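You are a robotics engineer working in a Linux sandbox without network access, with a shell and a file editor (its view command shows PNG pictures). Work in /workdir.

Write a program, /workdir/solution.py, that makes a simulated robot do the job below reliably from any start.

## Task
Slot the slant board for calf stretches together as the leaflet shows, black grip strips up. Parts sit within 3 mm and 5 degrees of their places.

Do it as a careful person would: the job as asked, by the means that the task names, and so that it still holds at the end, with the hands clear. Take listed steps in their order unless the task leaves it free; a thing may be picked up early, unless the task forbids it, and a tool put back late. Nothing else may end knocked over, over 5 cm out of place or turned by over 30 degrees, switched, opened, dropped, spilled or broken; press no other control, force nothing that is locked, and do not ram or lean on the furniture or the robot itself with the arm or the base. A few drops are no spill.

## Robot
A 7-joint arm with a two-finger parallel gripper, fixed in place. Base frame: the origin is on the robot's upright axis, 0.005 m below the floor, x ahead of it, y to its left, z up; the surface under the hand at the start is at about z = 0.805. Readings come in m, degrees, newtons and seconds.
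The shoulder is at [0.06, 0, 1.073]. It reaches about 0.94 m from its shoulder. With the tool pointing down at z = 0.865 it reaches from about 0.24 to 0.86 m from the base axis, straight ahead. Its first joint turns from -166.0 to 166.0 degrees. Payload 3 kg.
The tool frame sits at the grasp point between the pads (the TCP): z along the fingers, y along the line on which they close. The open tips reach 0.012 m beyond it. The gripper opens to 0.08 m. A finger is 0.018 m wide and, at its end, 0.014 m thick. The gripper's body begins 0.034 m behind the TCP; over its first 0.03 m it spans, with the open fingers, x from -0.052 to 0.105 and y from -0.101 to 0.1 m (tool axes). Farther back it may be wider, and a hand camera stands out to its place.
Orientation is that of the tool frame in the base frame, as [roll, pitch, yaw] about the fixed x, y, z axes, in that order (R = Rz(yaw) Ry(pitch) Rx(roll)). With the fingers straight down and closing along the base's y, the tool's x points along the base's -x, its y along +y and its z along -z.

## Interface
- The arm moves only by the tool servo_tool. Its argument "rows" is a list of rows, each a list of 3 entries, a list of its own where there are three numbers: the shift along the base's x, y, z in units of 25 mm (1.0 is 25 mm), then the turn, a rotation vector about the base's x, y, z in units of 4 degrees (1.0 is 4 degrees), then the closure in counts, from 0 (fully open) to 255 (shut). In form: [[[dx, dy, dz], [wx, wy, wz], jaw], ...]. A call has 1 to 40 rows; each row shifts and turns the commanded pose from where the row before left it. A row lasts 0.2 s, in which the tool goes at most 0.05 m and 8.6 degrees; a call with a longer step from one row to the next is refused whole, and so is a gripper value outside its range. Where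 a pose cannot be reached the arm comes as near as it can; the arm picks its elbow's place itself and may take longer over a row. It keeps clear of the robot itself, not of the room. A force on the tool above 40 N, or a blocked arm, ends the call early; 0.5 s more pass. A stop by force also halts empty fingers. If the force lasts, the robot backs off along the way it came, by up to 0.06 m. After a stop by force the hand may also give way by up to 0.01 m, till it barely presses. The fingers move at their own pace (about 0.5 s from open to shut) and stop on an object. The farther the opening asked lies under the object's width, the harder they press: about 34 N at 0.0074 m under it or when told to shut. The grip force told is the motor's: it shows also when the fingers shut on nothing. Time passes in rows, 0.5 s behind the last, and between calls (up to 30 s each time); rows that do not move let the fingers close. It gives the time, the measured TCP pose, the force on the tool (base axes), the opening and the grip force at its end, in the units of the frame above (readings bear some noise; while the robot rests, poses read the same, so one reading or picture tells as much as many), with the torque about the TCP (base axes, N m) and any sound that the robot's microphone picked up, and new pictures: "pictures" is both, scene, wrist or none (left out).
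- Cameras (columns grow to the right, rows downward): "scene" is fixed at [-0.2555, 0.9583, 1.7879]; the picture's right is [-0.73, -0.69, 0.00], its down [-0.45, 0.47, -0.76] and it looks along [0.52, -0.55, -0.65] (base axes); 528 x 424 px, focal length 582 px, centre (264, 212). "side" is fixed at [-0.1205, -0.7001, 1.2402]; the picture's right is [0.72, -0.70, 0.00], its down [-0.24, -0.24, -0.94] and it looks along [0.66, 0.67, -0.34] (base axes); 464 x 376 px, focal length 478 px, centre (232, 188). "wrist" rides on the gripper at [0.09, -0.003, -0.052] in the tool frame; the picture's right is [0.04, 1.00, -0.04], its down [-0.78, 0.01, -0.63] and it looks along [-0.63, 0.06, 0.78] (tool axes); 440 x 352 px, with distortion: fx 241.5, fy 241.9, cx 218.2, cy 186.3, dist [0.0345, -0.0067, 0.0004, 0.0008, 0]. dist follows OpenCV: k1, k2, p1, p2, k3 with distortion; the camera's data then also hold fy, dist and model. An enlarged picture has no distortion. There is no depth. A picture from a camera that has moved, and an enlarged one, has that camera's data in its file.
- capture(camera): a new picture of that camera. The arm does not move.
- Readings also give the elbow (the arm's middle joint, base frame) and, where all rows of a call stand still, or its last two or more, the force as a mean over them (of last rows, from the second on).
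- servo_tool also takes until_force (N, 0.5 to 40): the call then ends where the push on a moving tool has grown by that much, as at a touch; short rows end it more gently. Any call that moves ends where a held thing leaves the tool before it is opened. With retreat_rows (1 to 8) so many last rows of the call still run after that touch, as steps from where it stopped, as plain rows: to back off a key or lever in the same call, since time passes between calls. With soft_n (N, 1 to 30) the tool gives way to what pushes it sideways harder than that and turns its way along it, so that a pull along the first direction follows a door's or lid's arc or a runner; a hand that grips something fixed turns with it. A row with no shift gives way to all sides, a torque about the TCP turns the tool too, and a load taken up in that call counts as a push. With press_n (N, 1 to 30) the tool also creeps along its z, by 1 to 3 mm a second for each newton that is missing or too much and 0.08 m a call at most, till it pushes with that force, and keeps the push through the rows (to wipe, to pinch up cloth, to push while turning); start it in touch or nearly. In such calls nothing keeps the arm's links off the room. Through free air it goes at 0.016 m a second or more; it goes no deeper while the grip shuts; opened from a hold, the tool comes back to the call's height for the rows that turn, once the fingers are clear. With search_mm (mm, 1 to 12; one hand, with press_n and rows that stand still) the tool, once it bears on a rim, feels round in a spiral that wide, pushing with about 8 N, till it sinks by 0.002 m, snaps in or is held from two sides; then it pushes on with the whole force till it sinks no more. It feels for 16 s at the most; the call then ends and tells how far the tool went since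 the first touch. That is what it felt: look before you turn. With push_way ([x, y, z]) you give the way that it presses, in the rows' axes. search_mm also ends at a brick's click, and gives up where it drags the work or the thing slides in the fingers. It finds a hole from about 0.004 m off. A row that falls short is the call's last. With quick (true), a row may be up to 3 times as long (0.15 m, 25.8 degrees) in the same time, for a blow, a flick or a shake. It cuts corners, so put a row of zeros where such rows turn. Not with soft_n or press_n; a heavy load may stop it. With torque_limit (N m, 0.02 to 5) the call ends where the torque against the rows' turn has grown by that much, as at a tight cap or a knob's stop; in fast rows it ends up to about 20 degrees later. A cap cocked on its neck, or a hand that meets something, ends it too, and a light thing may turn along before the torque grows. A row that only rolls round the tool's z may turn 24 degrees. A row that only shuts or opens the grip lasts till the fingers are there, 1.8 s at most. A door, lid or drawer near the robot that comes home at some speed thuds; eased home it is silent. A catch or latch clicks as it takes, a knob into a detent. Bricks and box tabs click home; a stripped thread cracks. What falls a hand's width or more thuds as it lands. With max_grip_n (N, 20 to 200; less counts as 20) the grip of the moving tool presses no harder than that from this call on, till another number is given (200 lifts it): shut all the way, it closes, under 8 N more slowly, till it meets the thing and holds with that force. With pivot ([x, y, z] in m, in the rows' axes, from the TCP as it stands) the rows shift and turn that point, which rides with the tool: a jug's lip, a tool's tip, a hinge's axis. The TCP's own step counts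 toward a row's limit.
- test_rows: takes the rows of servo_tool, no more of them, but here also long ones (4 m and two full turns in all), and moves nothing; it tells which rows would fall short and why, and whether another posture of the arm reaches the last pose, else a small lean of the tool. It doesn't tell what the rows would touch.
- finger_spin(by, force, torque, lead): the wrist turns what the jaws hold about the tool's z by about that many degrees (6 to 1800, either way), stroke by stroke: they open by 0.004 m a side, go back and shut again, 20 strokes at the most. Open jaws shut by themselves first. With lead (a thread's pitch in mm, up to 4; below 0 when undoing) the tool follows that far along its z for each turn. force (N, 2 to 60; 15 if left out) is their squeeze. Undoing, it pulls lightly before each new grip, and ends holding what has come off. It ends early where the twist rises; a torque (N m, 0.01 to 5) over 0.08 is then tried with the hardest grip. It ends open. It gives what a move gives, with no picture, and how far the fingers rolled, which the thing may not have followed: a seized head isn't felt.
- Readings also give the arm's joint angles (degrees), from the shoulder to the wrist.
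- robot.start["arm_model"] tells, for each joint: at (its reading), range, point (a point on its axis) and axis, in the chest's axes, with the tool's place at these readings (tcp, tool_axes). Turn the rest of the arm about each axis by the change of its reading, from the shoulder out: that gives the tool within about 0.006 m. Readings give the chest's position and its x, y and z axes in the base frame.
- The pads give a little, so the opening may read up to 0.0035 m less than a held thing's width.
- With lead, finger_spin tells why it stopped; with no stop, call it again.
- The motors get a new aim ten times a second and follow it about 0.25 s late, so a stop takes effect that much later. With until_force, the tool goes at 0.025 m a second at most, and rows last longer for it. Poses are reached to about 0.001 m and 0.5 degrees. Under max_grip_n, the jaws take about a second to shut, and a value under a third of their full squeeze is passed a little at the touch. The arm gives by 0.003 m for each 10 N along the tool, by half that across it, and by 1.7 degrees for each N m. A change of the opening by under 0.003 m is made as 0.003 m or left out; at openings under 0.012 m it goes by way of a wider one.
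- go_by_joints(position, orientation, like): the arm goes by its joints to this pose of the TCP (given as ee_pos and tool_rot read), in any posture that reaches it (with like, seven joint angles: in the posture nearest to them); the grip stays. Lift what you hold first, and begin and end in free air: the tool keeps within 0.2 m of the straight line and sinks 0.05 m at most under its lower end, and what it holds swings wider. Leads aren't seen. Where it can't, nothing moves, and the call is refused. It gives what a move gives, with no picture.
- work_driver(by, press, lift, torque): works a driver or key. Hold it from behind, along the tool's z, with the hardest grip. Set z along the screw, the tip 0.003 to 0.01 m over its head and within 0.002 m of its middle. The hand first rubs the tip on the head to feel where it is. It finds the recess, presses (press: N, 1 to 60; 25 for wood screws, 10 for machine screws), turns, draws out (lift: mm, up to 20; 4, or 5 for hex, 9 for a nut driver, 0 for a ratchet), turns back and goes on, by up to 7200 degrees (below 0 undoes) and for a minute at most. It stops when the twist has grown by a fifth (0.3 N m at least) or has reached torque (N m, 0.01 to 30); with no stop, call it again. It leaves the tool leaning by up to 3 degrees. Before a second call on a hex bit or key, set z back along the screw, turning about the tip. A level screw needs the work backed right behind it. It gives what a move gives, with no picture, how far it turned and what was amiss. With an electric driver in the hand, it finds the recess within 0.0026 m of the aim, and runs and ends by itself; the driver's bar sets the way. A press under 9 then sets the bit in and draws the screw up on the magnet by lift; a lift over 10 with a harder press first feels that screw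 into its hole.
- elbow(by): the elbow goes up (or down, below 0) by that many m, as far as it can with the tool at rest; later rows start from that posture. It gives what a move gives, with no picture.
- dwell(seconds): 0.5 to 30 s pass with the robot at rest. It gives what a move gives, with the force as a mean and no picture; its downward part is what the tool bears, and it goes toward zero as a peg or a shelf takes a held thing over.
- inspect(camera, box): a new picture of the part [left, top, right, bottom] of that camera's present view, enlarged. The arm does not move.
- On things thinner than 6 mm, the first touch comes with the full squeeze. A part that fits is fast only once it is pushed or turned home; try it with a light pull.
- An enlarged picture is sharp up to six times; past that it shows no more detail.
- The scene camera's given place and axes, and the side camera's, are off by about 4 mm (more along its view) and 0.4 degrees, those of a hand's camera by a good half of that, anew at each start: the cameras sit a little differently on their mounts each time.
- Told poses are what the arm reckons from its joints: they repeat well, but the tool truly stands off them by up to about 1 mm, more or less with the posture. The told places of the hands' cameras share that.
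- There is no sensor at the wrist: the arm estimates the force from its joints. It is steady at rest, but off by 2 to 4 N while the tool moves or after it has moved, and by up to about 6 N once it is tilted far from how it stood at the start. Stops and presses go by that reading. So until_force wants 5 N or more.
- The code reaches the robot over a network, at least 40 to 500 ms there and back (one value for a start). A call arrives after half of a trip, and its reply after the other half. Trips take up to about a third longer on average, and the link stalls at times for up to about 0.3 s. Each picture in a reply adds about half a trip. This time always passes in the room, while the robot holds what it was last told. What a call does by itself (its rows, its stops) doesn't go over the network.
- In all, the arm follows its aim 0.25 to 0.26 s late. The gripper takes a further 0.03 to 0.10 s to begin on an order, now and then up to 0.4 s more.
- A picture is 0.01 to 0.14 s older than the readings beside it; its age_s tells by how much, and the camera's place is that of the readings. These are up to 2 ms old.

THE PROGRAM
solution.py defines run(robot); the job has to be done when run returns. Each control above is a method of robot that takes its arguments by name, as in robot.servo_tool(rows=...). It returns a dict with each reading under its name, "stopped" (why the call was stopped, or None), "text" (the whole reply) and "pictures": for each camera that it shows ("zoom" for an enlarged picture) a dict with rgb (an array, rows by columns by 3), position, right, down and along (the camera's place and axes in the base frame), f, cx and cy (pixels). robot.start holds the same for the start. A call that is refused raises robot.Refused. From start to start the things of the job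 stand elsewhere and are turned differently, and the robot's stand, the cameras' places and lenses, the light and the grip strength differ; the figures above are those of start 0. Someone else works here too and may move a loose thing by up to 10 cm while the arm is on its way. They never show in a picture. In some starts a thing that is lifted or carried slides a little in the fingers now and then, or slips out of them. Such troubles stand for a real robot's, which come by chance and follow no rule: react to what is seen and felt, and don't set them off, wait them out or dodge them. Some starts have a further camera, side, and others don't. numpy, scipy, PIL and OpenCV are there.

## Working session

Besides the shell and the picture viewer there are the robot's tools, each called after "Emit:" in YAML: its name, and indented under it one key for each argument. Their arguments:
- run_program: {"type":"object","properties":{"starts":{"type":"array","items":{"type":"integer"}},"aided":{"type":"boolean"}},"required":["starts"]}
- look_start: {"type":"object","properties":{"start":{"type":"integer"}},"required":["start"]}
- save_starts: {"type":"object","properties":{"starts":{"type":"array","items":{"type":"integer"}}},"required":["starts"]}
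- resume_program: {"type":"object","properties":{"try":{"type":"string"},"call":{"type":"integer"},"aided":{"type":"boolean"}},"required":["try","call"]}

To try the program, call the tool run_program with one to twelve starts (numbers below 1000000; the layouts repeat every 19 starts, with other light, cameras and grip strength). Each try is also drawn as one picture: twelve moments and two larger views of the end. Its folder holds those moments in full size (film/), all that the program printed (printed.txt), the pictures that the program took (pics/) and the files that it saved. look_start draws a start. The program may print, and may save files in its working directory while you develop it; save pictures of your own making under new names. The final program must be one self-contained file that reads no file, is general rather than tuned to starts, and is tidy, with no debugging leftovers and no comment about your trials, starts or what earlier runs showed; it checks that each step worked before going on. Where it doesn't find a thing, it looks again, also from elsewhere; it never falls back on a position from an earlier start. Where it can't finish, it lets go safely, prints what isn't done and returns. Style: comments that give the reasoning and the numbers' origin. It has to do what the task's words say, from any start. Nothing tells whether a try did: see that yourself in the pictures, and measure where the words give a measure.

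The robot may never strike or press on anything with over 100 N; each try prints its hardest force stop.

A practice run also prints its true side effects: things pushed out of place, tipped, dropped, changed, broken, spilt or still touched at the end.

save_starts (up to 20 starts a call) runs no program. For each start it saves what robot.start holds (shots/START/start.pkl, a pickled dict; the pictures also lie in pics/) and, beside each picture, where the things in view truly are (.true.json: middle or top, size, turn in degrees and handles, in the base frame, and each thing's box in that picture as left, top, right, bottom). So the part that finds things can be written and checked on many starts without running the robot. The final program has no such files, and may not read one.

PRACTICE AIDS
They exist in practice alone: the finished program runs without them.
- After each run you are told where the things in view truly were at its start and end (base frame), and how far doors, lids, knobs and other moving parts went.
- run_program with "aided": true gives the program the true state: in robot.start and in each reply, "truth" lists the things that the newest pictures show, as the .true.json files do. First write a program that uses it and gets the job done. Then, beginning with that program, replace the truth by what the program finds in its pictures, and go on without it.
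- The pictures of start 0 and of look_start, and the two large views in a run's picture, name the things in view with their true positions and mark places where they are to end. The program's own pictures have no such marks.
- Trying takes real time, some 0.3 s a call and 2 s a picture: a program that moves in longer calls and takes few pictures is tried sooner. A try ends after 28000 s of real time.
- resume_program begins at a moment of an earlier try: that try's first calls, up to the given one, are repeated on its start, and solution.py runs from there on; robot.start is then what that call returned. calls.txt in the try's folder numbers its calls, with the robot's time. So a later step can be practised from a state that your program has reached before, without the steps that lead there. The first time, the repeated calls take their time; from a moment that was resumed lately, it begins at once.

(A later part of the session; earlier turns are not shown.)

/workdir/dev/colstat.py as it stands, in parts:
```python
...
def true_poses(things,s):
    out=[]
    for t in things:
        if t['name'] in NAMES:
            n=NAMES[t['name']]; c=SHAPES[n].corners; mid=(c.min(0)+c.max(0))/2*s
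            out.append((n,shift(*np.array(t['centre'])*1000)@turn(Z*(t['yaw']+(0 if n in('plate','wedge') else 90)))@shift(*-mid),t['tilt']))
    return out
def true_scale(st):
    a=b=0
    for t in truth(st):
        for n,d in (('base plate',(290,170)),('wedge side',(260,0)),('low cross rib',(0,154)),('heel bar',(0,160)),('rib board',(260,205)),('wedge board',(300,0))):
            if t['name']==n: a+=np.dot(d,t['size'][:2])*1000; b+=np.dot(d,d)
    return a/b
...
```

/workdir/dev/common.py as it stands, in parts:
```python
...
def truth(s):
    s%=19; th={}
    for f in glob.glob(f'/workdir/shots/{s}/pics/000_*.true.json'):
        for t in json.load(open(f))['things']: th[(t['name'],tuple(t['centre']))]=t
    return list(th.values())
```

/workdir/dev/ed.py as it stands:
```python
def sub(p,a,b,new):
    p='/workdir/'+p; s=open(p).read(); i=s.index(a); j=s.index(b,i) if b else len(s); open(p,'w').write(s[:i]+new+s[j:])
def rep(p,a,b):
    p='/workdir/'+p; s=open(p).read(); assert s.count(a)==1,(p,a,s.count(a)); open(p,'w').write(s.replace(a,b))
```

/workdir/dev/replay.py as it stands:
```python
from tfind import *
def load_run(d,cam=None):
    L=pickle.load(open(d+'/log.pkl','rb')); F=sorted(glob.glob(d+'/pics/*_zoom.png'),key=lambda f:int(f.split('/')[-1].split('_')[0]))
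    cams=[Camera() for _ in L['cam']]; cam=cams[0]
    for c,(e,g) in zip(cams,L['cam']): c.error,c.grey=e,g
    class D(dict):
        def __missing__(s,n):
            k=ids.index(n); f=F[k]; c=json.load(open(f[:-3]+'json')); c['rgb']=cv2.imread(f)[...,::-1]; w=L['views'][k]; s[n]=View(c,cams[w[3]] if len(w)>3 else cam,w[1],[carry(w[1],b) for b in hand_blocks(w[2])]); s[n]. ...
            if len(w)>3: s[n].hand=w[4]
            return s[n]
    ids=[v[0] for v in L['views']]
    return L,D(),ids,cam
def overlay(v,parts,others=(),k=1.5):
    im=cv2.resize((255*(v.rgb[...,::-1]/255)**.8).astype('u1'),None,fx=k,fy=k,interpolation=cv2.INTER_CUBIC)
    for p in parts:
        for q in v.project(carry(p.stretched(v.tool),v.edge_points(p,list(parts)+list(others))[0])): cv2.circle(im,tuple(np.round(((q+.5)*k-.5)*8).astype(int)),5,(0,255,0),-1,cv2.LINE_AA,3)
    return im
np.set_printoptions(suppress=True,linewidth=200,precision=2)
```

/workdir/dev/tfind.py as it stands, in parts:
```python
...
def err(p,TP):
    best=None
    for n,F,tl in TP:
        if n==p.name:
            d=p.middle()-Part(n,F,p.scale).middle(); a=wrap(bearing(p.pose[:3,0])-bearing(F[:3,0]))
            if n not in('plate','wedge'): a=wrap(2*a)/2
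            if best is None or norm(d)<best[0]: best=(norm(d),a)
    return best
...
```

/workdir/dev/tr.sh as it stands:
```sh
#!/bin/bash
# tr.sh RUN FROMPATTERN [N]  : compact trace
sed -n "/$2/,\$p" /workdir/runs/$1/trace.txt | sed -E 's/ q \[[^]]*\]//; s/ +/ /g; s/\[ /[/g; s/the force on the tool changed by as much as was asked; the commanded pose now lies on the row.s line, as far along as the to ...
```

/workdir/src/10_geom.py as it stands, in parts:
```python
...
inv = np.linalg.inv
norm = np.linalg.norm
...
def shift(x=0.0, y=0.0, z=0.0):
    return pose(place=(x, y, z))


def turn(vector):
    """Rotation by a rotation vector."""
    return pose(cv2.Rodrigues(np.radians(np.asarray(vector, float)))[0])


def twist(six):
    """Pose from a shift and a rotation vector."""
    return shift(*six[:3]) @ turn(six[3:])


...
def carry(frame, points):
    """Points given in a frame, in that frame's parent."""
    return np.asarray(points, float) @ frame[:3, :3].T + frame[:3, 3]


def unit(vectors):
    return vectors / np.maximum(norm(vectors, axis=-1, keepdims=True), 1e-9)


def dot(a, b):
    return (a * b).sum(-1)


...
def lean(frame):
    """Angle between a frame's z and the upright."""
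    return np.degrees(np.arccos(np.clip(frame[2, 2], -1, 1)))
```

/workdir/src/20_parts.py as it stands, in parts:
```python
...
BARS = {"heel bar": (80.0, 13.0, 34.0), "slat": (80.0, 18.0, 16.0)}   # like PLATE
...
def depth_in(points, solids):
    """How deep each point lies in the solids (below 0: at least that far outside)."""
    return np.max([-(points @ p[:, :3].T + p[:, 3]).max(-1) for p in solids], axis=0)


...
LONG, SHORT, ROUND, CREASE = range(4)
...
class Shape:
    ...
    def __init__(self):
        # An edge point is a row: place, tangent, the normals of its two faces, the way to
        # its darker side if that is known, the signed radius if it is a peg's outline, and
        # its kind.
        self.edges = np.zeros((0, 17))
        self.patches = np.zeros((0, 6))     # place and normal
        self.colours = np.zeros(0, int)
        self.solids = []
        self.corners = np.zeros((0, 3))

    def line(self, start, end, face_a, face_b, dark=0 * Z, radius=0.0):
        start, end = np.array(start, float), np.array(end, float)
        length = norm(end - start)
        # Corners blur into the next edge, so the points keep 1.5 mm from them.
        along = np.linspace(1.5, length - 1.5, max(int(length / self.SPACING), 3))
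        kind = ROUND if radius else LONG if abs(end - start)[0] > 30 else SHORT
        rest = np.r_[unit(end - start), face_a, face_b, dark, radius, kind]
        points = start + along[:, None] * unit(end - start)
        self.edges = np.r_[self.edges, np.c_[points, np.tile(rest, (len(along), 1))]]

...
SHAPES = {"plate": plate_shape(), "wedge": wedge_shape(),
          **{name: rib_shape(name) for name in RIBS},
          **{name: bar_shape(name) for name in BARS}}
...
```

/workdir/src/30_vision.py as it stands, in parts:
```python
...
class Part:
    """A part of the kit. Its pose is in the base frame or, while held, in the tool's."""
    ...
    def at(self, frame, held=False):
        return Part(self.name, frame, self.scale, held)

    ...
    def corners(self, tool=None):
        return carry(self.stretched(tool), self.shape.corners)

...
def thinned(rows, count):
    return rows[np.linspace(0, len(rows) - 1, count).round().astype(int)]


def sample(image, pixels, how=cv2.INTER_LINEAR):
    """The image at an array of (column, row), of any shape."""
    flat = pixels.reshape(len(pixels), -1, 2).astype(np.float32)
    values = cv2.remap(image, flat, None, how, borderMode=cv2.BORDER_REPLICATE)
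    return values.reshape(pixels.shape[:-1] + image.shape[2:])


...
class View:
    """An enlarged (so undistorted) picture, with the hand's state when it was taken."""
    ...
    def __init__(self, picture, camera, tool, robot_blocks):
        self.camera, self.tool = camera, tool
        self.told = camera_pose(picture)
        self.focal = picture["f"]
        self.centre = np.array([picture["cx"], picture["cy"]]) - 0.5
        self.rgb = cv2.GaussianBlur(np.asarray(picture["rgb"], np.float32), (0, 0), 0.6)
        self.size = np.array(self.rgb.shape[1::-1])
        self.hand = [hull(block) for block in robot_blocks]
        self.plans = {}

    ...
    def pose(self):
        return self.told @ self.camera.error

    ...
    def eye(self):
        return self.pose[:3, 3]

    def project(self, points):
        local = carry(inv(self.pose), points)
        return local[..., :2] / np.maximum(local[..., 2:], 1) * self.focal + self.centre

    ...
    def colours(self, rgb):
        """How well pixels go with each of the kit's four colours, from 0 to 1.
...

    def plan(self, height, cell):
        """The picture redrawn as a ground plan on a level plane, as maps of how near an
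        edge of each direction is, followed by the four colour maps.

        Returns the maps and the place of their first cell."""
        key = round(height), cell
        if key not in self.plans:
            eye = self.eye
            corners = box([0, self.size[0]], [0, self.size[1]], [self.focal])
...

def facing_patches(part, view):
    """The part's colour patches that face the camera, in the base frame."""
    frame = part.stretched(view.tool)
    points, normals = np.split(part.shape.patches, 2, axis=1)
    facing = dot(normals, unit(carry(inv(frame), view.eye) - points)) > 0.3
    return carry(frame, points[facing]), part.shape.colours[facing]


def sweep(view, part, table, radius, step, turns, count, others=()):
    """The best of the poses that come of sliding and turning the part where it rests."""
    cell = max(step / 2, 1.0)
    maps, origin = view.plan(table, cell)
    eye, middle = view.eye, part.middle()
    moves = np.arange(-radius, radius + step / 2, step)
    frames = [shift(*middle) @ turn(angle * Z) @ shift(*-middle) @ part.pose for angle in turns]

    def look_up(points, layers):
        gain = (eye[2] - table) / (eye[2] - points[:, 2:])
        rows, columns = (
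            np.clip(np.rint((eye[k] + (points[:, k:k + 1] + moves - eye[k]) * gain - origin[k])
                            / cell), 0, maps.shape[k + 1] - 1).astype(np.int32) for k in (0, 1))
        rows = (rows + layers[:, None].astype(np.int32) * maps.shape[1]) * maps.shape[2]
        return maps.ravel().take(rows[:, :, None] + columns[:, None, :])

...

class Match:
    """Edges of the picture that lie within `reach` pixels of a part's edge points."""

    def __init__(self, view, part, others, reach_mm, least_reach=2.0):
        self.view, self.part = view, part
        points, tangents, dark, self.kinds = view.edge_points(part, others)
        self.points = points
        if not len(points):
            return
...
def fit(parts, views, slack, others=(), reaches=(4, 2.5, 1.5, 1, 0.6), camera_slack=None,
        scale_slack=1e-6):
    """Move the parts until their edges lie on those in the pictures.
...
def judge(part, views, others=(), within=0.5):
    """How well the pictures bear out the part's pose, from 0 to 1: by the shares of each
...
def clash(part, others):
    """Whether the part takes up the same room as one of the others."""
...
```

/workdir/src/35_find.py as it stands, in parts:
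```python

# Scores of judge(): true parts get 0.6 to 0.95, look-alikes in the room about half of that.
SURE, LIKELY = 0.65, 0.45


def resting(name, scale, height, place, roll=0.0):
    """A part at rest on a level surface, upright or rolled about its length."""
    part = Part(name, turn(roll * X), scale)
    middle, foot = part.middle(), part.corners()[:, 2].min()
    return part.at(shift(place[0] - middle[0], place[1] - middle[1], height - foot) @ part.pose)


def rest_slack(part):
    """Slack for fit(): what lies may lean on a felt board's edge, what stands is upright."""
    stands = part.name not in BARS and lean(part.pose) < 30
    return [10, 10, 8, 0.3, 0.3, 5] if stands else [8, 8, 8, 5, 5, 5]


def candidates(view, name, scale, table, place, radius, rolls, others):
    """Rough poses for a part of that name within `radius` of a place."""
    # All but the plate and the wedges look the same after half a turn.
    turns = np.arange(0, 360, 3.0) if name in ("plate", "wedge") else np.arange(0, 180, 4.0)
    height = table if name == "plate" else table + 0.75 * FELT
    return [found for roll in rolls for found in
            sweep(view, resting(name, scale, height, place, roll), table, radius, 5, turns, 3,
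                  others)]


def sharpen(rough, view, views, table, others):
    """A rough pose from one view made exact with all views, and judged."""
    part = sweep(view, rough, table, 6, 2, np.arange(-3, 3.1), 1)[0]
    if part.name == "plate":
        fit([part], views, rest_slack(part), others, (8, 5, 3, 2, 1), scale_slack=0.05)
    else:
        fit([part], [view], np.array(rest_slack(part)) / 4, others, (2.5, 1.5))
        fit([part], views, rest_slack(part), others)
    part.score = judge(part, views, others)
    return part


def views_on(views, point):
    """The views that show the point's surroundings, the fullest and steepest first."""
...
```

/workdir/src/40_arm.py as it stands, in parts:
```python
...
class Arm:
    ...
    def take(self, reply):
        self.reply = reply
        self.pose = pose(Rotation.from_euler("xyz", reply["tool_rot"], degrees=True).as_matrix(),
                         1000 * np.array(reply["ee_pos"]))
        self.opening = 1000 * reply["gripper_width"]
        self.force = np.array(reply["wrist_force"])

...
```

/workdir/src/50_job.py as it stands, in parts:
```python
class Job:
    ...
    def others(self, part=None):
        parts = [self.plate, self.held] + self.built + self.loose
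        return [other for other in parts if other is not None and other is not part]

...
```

Emit:
run_program:
  starts: [5,8]

```text
start 5: the program ran to its end; ended at 278 s after 161 calls; force stops 0; side effects: none; picture: runs/012_start5/film.png
truly, at the start (base frame, m): base plate middle [0.525, 0.199, 0.804], turned -85.0 degrees; low cross rib middle [0.531, -0.013, 0.834], turned 93.0 degrees; tall cross rib middle [0.534, -0.079, 0.854], turned 93.0 degrees; wedge side middle [0.685, 0.203, 0.871], turned 100.0 degrees; wedge side middle [0.755, 0.215, 0.871], turned 100.0 degrees; heel bar middle [0.546, -0.125, 0.82], turned 104.0 degrees; tread slat middle [0.473, 0.66, 0.808], turned 41.0 degrees; tread slat middle [0.47, 0.537, 0.811], turned 88.0 degrees; tread slat middle [0.49, 0.48, 0.811], turned 89.0 degrees; tread slat middle [0.474, 0.424, 0.811], turned 92.0 degrees; tread slat middle [0.556, -0.234, 0.811], turned -120.0 degrees; tread board middle [0.49, 0.51, 0.798], turned -91.0 degrees
truly, at the end (base frame, m): base plate middle [0.525, 0.199, 0.804], turned -86.0 degrees; low cross rib middle [0.521, 0.25, 0.832], turned 95.0 degrees; tall cross rib middle [0.531, 0.112, 0.852], turned 95.0 degrees; wedge side middle [0.685, 0.203, 0.871], turned 100.0 degrees; wedge side middle [0.469, 0.194, 0.883], turned -85.0 degrees; heel bar middle [0.546, -0.125, 0.82], turned 104.0 degrees; tread slat middle [0.473, 0.66, 0.808], turned 41.0 degrees; tread slat middle [0.47, 0.537, 0.811], turned 88.0 degrees; tread slat middle [0.49, 0.48, 0.811], turned 89.0 degrees; tread slat middle [0.474, 0.424, 0.811], turned 92.0 degrees; tread slat middle [0.556, -0.234, 0.811], turned -120.0 degrees; wedge board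 middle [0.72, 0.209, 0.806], turned -80.0 degrees; middle bench drawer middle [0.607, 0.201, 0.663], slid to 0.0 (shut 0.0, open 0.36); slant board leaflet middle [0.901, 0.231, 0.927], turned -83.0 degrees; rib board middle [0.536, -0.115, 0.805], turned -87.0 degrees; add key middle [0.72, -0.146, 0.853], slid to -0.0 (shut 0.0, open 0.002)
truly, parts that move: add key slides from 0 (shut) to 2 (open) mm: -0 at the start, -0 to -0 on the way, -0 at the end; start key slides from 0 (shut) to 2 (open) mm: -0 at the start, -0 to -0 on the way, -0 at the end; clear key slides from 0 (shut) to 2 (open) mm: -0 at the start, -0 to -0 on the way, -0 at the end; middle bench drawer slides from 0 (shut) to 360 (open) mm: 0 at the start, 0 to 0 on the way, 0 at the end; mat spray trigger turns from 0 (shut) to 20 (open) degrees: -0 at the start, -0 to -0 on the way, -0 at the end; left bench drawer slides from 0 (shut) to 360 (open) mm: 0 at the start, 0 to 0 on the way, 0 at the end
the wedge is not in the fingers

start 8: the program ran to its end; ended at 294 s after 157 calls; force stops 0; side effects: none; picture: runs/012_start8/film.png
truly, at the start (base frame, m): base plate middle [0.357, 0.325, 0.805], turned -52.0 degrees; low cross rib middle [0.478, 0.151, 0.834], turned 135.0 degrees; tall cross rib middle [0.523, 0.106, 0.853], turned 136.0 degrees; wedge side middle [0.477, 0.434, 0.869], turned 130.0 degrees; wedge side middle [0.53, 0.478, 0.869], turned 130.0 degrees; heel bar middle [0.56, 0.052, 0.82], turned 116.0 degrees; tread slat middle [0.012, 0.73, 0.804], turned -65.0 degrees; tread slat middle [0.104, 0.556, 0.811], turned -46.0 degrees; tread slat middle [0.141, 0.508, 0.811], turned 126.0 degrees; tread slat middle [0.178, 0.463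, 0.811], turned 130.0 degrees; tread slat middle [0.595, -0.037, 0.811], turned 134.0 degrees; tread board middle [0.128, 0.551, 0.8], turned -49.0 degrees
truly, at the end (base frame, m): base plate middle [0.357, 0.324, 0.805], turned -52.0 degrees; low cross rib middle [0.326, 0.363, 0.832], turned 128.0 degrees; tall cross rib middle [0.408, 0.259, 0.851], turned 128.0 degrees; wedge side middle [0.477, 0.434, 0.869], turned 130.0 degrees; wedge side middle [0.314, 0.291, 0.881], turned -52.0 degrees; heel bar middle [0.56, 0.052, 0.82], turned 116.0 degrees; tread slat middle [0.012, 0.73, 0.804], turned -65.0 degrees; tread slat middle [0.104, 0.556, 0.811], turned -46.0 degrees; tread slat middle [0.141, 0.508, 0.811], turned 126.0 degrees; tread slat middle [0.178, 0.463, 0.811], turned 130.0 degrees; tread slat middle [0.595, -0.037, 0.811], turned 134.0 degrees; wedge board middle [0.503, 0.456, 0.807], turned -50.0 degrees; add key middle [0.673, 0.2, 0.854], slid to -0.0 (shut 0.0, open 0.002); middle bench drawer middle [0.416, 0.4, 0.664], slid to 0.0 (shut 0.0, open 0.36); rib board middle [0.548, 0.082, 0.806], turned -45.0 degrees; start key middle [0.703, 0.173, 0.854], slid to -0.0 (shut 0.0, open 0.002)
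truly, parts that move: add key slides from 0 (shut) to 2 (open) mm: -0 at the start, -0 to -0 on the way, -0 at the end; start key slides from 0 (shut) to 2 (open) mm: -0 at the start, -0 to -0 on the way, -0 at the end; clear key slides from 0 (shut) to 2 (open) mm: -0 at the start, -0 to -0 on the way, -0 at the end; middle bench drawer slides from 0 (shut) to 360 (open) mm: 0 at the start, 0 to 0 on the way, 0 at the end
the wedge is not in the fingers
```

```bash
cd /workdir; for r in 012_start5 012_start8; do dev/tr.sh $r '^found wedge' 400 170| grep  '^found\|^examine\|^hold 3\|^lowered\|^SLID'; done
```

```text
found wedge 0.71 [755.35 215.6 871.53] 99.72 0.01
found wedge 0.57 [339.08 709.92 863.42] 94.76 0.13
examine tall rib 0.89 [0.97 0.1 -0.31 -0.08 0.03 0.11] [50, 52]
hold 3 [0.35, 0.85, 0.14, 0.83, 0.87, 0.83] [0.33 -0.23 0.65 0.04 -0.02 0.05] [65, 66, 67]
lowered [-0.09 0.08 0.85 -0.09 0.06 0.71] aim 0.78 stop 0.0
examine low rib 0.83 [1.75 0.33 -0.42 -0.03 0.08 0.15] [80, 82]
hold 3 [0.28, 0.76, 0.6, 0.74, 0.79, 0.75] [-0.38 -0.2 0.26 0.03 -0.01 0.05] [95, 96, 97]
lowered [-0.3 0.2 0.36 -0.3 0.12 0.37] aim 0.36 stop 0.0
examine wedge 0.83 [-0.29 -0.13 -1.21 -0.1 0.05 0.15] [110, 112]
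hold 3 [0.0, 0.42, 0.82, 0.0, 0.63, 0.81] [-0.32 -0.16 -0.1 -0.01 -0.04 -0.03] [125, 126, 127]
lowered [-0.39 -0.01 0.72 -0.32 0.09 0.21] aim 0.47 stop 0.0
examine wedge 0.4 [-1.65 -1.37 -2.28 0.07 -0.01 -0.03] [146, 148]
found wedge 0.84 [530.58 477.2 869.9 ] 129.69 0.35
found wedge 0.48 [483.97 -0.09 870.04] -44.87 0.21
examine tall rib 0.81 [-0.47 0.51 0.58 -0.01 0.06 0.17] [50, 52]
lowered [0.15 -0.45 0.43 0.15 -0.22 0.44] aim 0.44 stop 0.0
examine low rib 0.85 [0.17 0.24 -0.35 0.02 -0.02 0.13] [78, 80]
lowered [-0.2 -0.28 0.37 -0.2 -0.19 0.36] aim 0.36 stop 0.0
examine wedge 0.7 [-0.15 0.15 0.9 -0.17 0.01 0.05] [106, 108]
lowered [-0.6 -0.37 13.71 -0.58 -0.03 13.57] aim 13.64 stop 0.0
lowered [-0.62 -0.37 2.91 -0.6 -0.03 2.77] aim 2.84 stop 0.0
lowered [-0.34 -0.01 0.96 -0.26 0.05 0.37] aim -3.0 stop 0.0
examine wedge 0.21 [0.37 0.46 1.79 0.11 0.04 -0.15] [143, 145]
```

```bash
cd /workdir && cp -r src /workdir/dev/src_v1 && cd dev && python3 - <<'E'
from ed import *
p='src/20_parts.py'
rep(p,'''        self.solids = []
        self.corners''','''        self.solids, self.lines = [], []
        self.corners''')
rep(p,'''        rest = np.r_[unit(end - start)''','''        if length > 40:
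            self.lines.append((start, end, np.add(face_a, face_b)))
        rest = np.r_[unit(end - start)''')
p='src/30_vision.py'
rep(p,"self.plans = {}","self.maps = {}")
sub(p,"    def plan(self","def facing_patches",'''    def look_up(self, x, y, layers, distance, cell):
        """Read coarse maps of the picture, whose pixels are `cell` mm wide at the distance,
        along the rays (x, y, 1). The first layers tell how near an edge of each direction
        is, the next ones the colours. Also returns where the picture is clear."""
        shrink = max(round(cell * self.focal / distance), 1)
        if shrink not in self.maps:
            rgb = cv2.resize(self.rgb, None, fx=1 / shrink, fy=1 / shrink, interpolation=cv2.INTER_AREA)
            tone = np.log(rgb + 15) @ self.OPPONENT.T
            by_x, by_y = cv2.Sobel(tone, -1, 1, 0) / 4, cv2.Sobel(tone, -1, 0, 1) / 4
            cosine, sine = dot(by_x, by_x) - dot(by_y, by_y), 2 * dot(by_x, by_y)
            power = np.hypot(cosine, sine)
            # Wood grain gives steps of up to 10 %, which count half.
            strength, normal = power / (power + 0.1 ** 2), np.arctan2(sine, cosine) / 2
            edges = [strength * np.sin(normal - k * np.pi / self.DIRECTIONS) ** 8
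                     for k in range(self.DIRECTIONS)]
            edges = [cv2.GaussianBlur(cv2.dilate(edge, None), (0, 0), 0.8) for edge in edges]
            clear = np.pad(np.ones(np.subtract(power.shape, 2), np.uint8), 1)
            self.maps[shrink] = np.r_[edges, self.colours(rgb)].astype(np.float32) * clear, clear
        maps, clear = self.maps[shrink]
        column, row = (np.clip((ray * self.focal + centre + 0.5) / shrink, 0, size - 1).astype(np.int32)
                       for ray, centre, size in zip((x, y), self.centre.tolist(), clear.shape[::-1]))
        index = row * clear.shape[1] + column
        return maps.take(index + layers * clear.size), clear.take(index)

    def direction(self, x, y):
        """The layer for edges that run along (x, y)."""
        return np.rint(np.arctan2(y, x) * (self.DIRECTIONS / np.pi)).astype(np.int32) % self.DIRECTIONS


''')
sub(p,"def sweep(","class Match:",'''def likeness(part, frames, views, cell=2.0):
    """How well the views go with the part in each of many poses, roughly, from 0 to 1."""
    shape = part.shape
    rows = np.concatenate([thinned(shape.edges[shape.edges[:, -1] == kind], 28)
                           for kind in (LONG, SHORT)]).astype(np.float32)
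    points, tangents, face_a, face_b = np.split(rows[:, :12], 4, axis=1)
    patches, normals = np.split(shape.patches.astype(np.float32), 2, axis=1)
    total, seen = 0.0, 0.5
    for view in views:
        local = (inv(view.pose) @ frames).astype(np.float32)
        axes, places = local[:, :3, :3], local[:, :3, 3:] / np.float32(part.scale)
        eyes = -(axes * places).sum(1)
        distance = norm(frames[0, :3, 3] - view.eye)

        def turned(vectors):
            return (axes.reshape(-1, 3) @ vectors.T).reshape(len(frames), 3, -1)

        def rays(points):
            x, y, z = np.moveaxis(turned(points) + places, 1, 0)
            return x / np.maximum(z, 1), y / np.maximum(z, 1)

        x, y = rays(points)
        along = turned(tangents)
        layers = view.direction(along[:, 0] - x * along[:, 2], along[:, 1] - y * along[:, 2])
        near, clear = view.look_up(x, y, layers, distance, cell)
        shows = clear & ((eyes @ face_a.T > dot(points, face_a)) | (eyes @ face_b.T > dot(points, face_b)))
        sums, counts = (values.reshape(len(frames), 2, -1).sum(2) for values in (near * shows, shows))
        score, share = np.sqrt((sums / (counts + 1)).prod(1)), clear.mean(1)
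        agree, clear = view.look_up(*rays(patches), View.DIRECTIONS + shape.colours, distance, cell)
        shows = clear & (eyes @ normals.T - dot(patches, normals) > 0.25 * distance)
        for colour in set(shape.colours):
            some = shows & (shape.colours == colour)
            score *= ((agree * some).sum(1) + 1) / (some.sum(1) + 1)
        total, seen = total + share * score, seen + share
    return total / seen


''')
open('/workdir/src/35_find.py','w').write('''

# Scores of judge(): true parts get 0.6 to 0.95, look-alikes in the room about half of that.
SURE, LIKELY = 0.65, 0.45


def best(frames, scores, count):
    return frames[np.argsort(-scores)[:count]]


def polish(part, frames, views, slack, cell=2.0):
    """The likeliest of the poses, after they have been jiggled by less and less."""
    dice = np.random.default_rng(0)
    middle = shift(*part.at(np.eye(4)).middle())
    for share, count in ((1, 12), (0.7, 8), (0.5, 4), (0.3, 2)):
        frames = best(frames, likeness(part, frames, views, cell), count)
        steps = dice.normal(size=(40, 6)) * slack * share
        steps[0] = 0
        jiggles = np.array([middle @ twist(step) @ inv(middle) for step in steps])
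        frames = (frames[:, None] @ jiggles).reshape(-1, 4, 4)
    scores = likeness(part, frames, views, cell)
    found = part.at(frames[scores.argmax()])
    found.score = scores.max()
    return found


class Line:
    """A straight edge in the room: seen in the first of the views, placed by the others."""

    def __init__(self, pixels, view, views, table):
        rays = np.c_[(pixels - view.centre) / view.focal, [1, 1]] @ view.pose[:3, :3].T
        heights = table + np.arange(-12.0, 270, 3)
        heights = heights[heights < view.eye[2] - 100]
        ends = view.eye + rays[:, None] * ((heights - view.eye[2]) / rays[:, 2:])[..., None]
        helpers = [other for other in views if other is not view
                   and other.frames(other.project(ends[:, 15])).all()]
        self.views = [view] + sorted(helpers, key=lambda other: norm(other.eye - view.eye))[:4]
        # Try every pair of heights for its two ends that is no steeper than 50 degrees.
        first, last = np.nonzero(abs(heights[:, None] - heights) < 1.2 * norm(ends[0, 0] - ends[1, 0]))
        support = np.zeros(len(first))
        for other in self.views[1:]:
            local = carry(inv(other.pose), ends).astype(np.float32)
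            a, b = local[..., :2] / np.maximum(local[..., 2:], 1)
            along = b[last] - a[first]
            x, y = (a[first] + along * np.linspace(0.05, 0.95, 6, dtype=np.float32)[:, None, None]).T
            near, _ = other.look_up(x, y, other.direction(*along.T)[:, None], 1, 0)
            support += near.mean(1) / len(self.views)
        k = support.argmax()
        self.ends = np.array([ends[0, first[k]], ends[1, last[k]]])
        self.length = norm(self.ends[1] - self.ends[0])
        self.worth = support[k] ** 2 * min(self.length, 160)
        beside = 2.5 * unit(pixels[1] - pixels[0])[::-1] * (1, -1)
        sides = np.linspace(*pixels, 8) + [[beside], [-beside]]
        self.colours = view.colours(sample(view.rgb, sides)).mean(2).max(1)

    def poses(self, part, table):
        """All poses above the table in which the line is a piece of one of the part's edges."""
        way, middle = unit(self.ends[1] - self.ends[0]), self.ends.mean(0)
        level = unit(np.cross(Z, way))
        sight = unit(self.views[0].eye - middle)
        rolls = np.array([turn(angle * X) for angle in range(0, 360, 15 if part.name in BARS else 5)])
        rolls = np.concatenate([pose(np.c_[sign * way, level, sign * np.cross(way, level)], middle) @ rolls
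                                for sign in (-1, 1)])
        rolls = rolls[rolls[:, :3, 1] @ sight > -0.6]
        frames = [np.zeros((0, 4, 4))]
        for start, end, ridge in part.shape.lines:
            play = part.scale * norm(end - start) - self.length
            own = pose(np.c_[unit(end - start), unit(ridge), unit(np.cross(end - start, ridge))],
                       part.scale * (start + end) / 2)
            if play > -8 and (start[1] > 0 or part.name in ("plate", "wedge")):
                frames += [rolls @ (shift(slide) @ inv(own))
                           for slide in np.linspace(-play / 2, play / 2, int(abs(play) / 7) + 2)]
        frames = np.concatenate(frames)
        lowest = (frames[:, 2, :3] @ part.shape.corners.T).min(1) * part.scale + frames[:, 2, 3]
        return frames[lowest > table - 15]


def lines_in(views, table):
    """The straight edges above the table, the longest and clearest first."""
    lines = []
    for view in views:
        tone = (16 * np.sqrt(view.rgb.mean(2))).astype(np.uint8)
        segments = cv2.createLineSegmentDetector(0, 0.8, 0.6, 1.0).detect(tone)[0]
        for pixels in () if segments is None else segments.reshape(-1, 2, 2).astype(float):
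            rays = unit(np.c_[(pixels - view.centre) / view.focal, [1, 1]] @ view.pose[:3, :3].T)
            spots = rays[:, :2] / np.minimum(rays[:, 2:], -0.01) * (table - view.eye[2])
            if rays[:, 2].max() < -0.5 and norm(spots[1] - spots[0]) > 40:
                lines.append(Line(pixels, view, views, table))
    return sorted((line for line in lines if line.ends[:, 2].max() > table + 5 and line.worth > 0),
                  key=lambda line: -line.worth)


def find_parts(views, wanted, scale, table, known):
    """As many of the wanted parts as the views show besides the known ones."""
    found, tried = [], []

    def chosen(least):
        parts = []
        for part in sorted(found, key=lambda p: -p.score):
            room = wanted.count(part.name) - [p.name for p in parts].count(part.name)
            if part.score > least and room and not clash(part, known + parts):
                parts.append(part)
        return parts

    sure = []
    for line in lines_in(views, table):
        if len(sure) == len(wanted) or len(tried) > 150:
            break
        solids = [planes for part in known + sure for planes in part.solids()]
        if (solids and depth_in(line.ends, solids).min() > -5) or any(
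                min(abs(ends - line.ends).max(), abs(ends[::-1] - line.ends).max()) < 8 for ends in tried):
            continue
        names = [name for name in set(wanted) if line.colours[SHAPES[name].colours].max() > 0.3]
        tried += [line.ends] if names else []
        for name in sorted(names):
            part = Part(name, np.eye(4), scale)
            frames = line.poses(part, table)
            if len(frames):
                frames = best(frames, likeness(part, frames, line.views[:1]), 100)
                if likeness(part, frames, line.views).max() < 0.2:
                    continue
                part = polish(part, frames, line.views, [2, 2, 2, 3, 1.5, 1.5])
                if part.score > 0.3 and not clash(part, known):
                    part.rough = part.score; part.rank = len(tried)
                    fit([part], line.views, 5, known + sure)
                    part.score = judge(part, line.views, known + sure)
                    found.append(part)
        sure = chosen(0.75)
    return chosen(LIKELY)
''')
E
cat > t9.py <<'E'
from replay import *
def survey_views(d):
    L,D,ids,cam=load_run('/workdir/runs/'+d); W=[w[0] for w in L['views'] if len(w)<4 or w[3]==0]
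    return [D[i] for i in W[12:21]]
KIT=['tall rib','low rib','heel bar']+['wedge']*2+['slat']*5
if __name__=='__main__':
  for d in sys.argv[1:]:
    st=int(d.split('start')[1]); V=survey_views(d)
    s=true_scale(st); TP=true_poses(truth(st),s); P=[Part(n,F,s) for n,F,_ in TP if n=='plate']; table=P[0].pose[2,3]-20*s
    t0=time.time(); n=len(lines_in(V,table)); t1=time.time()
    Q=find_parts(V,KIT+list(set(KIT)),s,table,P)
    print(st,n,' '.join('%s%d/%d/%d%s'%(p.name[0],p.score*100,p.rough*100,p.rank,'' if err(p,TP)[0]<6 and abs(err(p,TP)[1])<3 else '(X%d L%d)'%(err(p,TP)[0],lean(p.pose))) for p in sorted(Q,key=lambda p:(p.name,-p.score))),'%.0f+%.0fs'%(t1-t0,time.time()-t1),flush=True)
E
export OMP_NUM_THREADS=1 OPENBLAS_NUM_THREADS=1; python3 t9.py 008_start0 012_start5 & python3 t9.py 012_start8 007_start13; wait
```

```text
0 1054 h89/70/68 l55/37/126(X583 L145) l51/47/129(X296 L131) s89/66/44 s85/71/37 s81/72/10 s63/56/80 s60/53/110 s51/41/71(X101 L105) t47/45/84(X216 L80) t46/52/133(X180 L87) w86/47/95 w77/43/105 w58/65/85(X97 L145) 3+25s
8 989 h78/70/18 l50/44/146(X13 L163) l48/41/137(X721 L160) s79/62/108 s74/53/147 s71/70/37 s66/64/109 s65/69/88 s52/47/85(X96 L96) t50/45/100(X19 L179) t45/41/105(X362 L39) w83/50/105 w77/54/23 w52/46/41(X162 L151) 3+30s
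13 451 l48/55/142(X197 L128) s88/65/16 s77/69/2 s72/68/32 s68/44/115(X411 L56) s67/53/44 s66/39/148(X406 L124) w59/49/58(X367 L64) w59/53/92(X173 L115) w58/38/55(X325 L12) 1+16s
5 1581 h83/73/32 l77/66/128 l60/42/123(X616 L154) s83/71/115 s80/61/77 s78/72/38 s76/77/7 s76/77/2 s59/58/109(X224 L130) w82/56/57 w69/59/45(X42 L10) w64/53/63(X302 L27) 4+28s
```

```bash
cd /workdir && wc -l src/*.py dev/*.py && cat build.sh
```

```text
   71 src/10_geom.py
  256 src/20_parts.py
  334 src/30_vision.py
  129 src/35_find.py
  175 src/40_arm.py
   61 src/45_plan.py
  353 src/50_job.py
   36 dev/colstat.py
    8 dev/common.py
    4 dev/ed.py
  112 dev/geofit.py
   71 dev/hooks.py
   23 dev/ortho0.py
   18 dev/replay.py
   10 dev/show.py
   10 dev/t2.py
    9 dev/t3.py
    9 dev/t4.py
   15 dev/t5.py
   10 dev/t6.py
   11 dev/t7.py
    9 dev/t8.py
   12 dev/t9.py
   21 dev/tfind.py
   44 dev/x1.py
 1811 total
#!/bin/bash
# build.sh [RUNDIR CALL] : with arguments, embeds the saved state for resume_program; EXTRA=file adds test code
cd /workdir; cat src/*.py dev/hooks.py $EXTRA > solution.py
if [ -n "$1" ]; then python3 -c "
import base64,zlib;print('import base64,zlib; RESUME = $2; _STATE = zlib.decompress(base64.b64decode(%r))'%base64.b64encode(zlib.compress(open('runs/$1/state_$2.pkl','rb').read())))" >> solution.py; fi
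python3 -m py_compile solution.py
```

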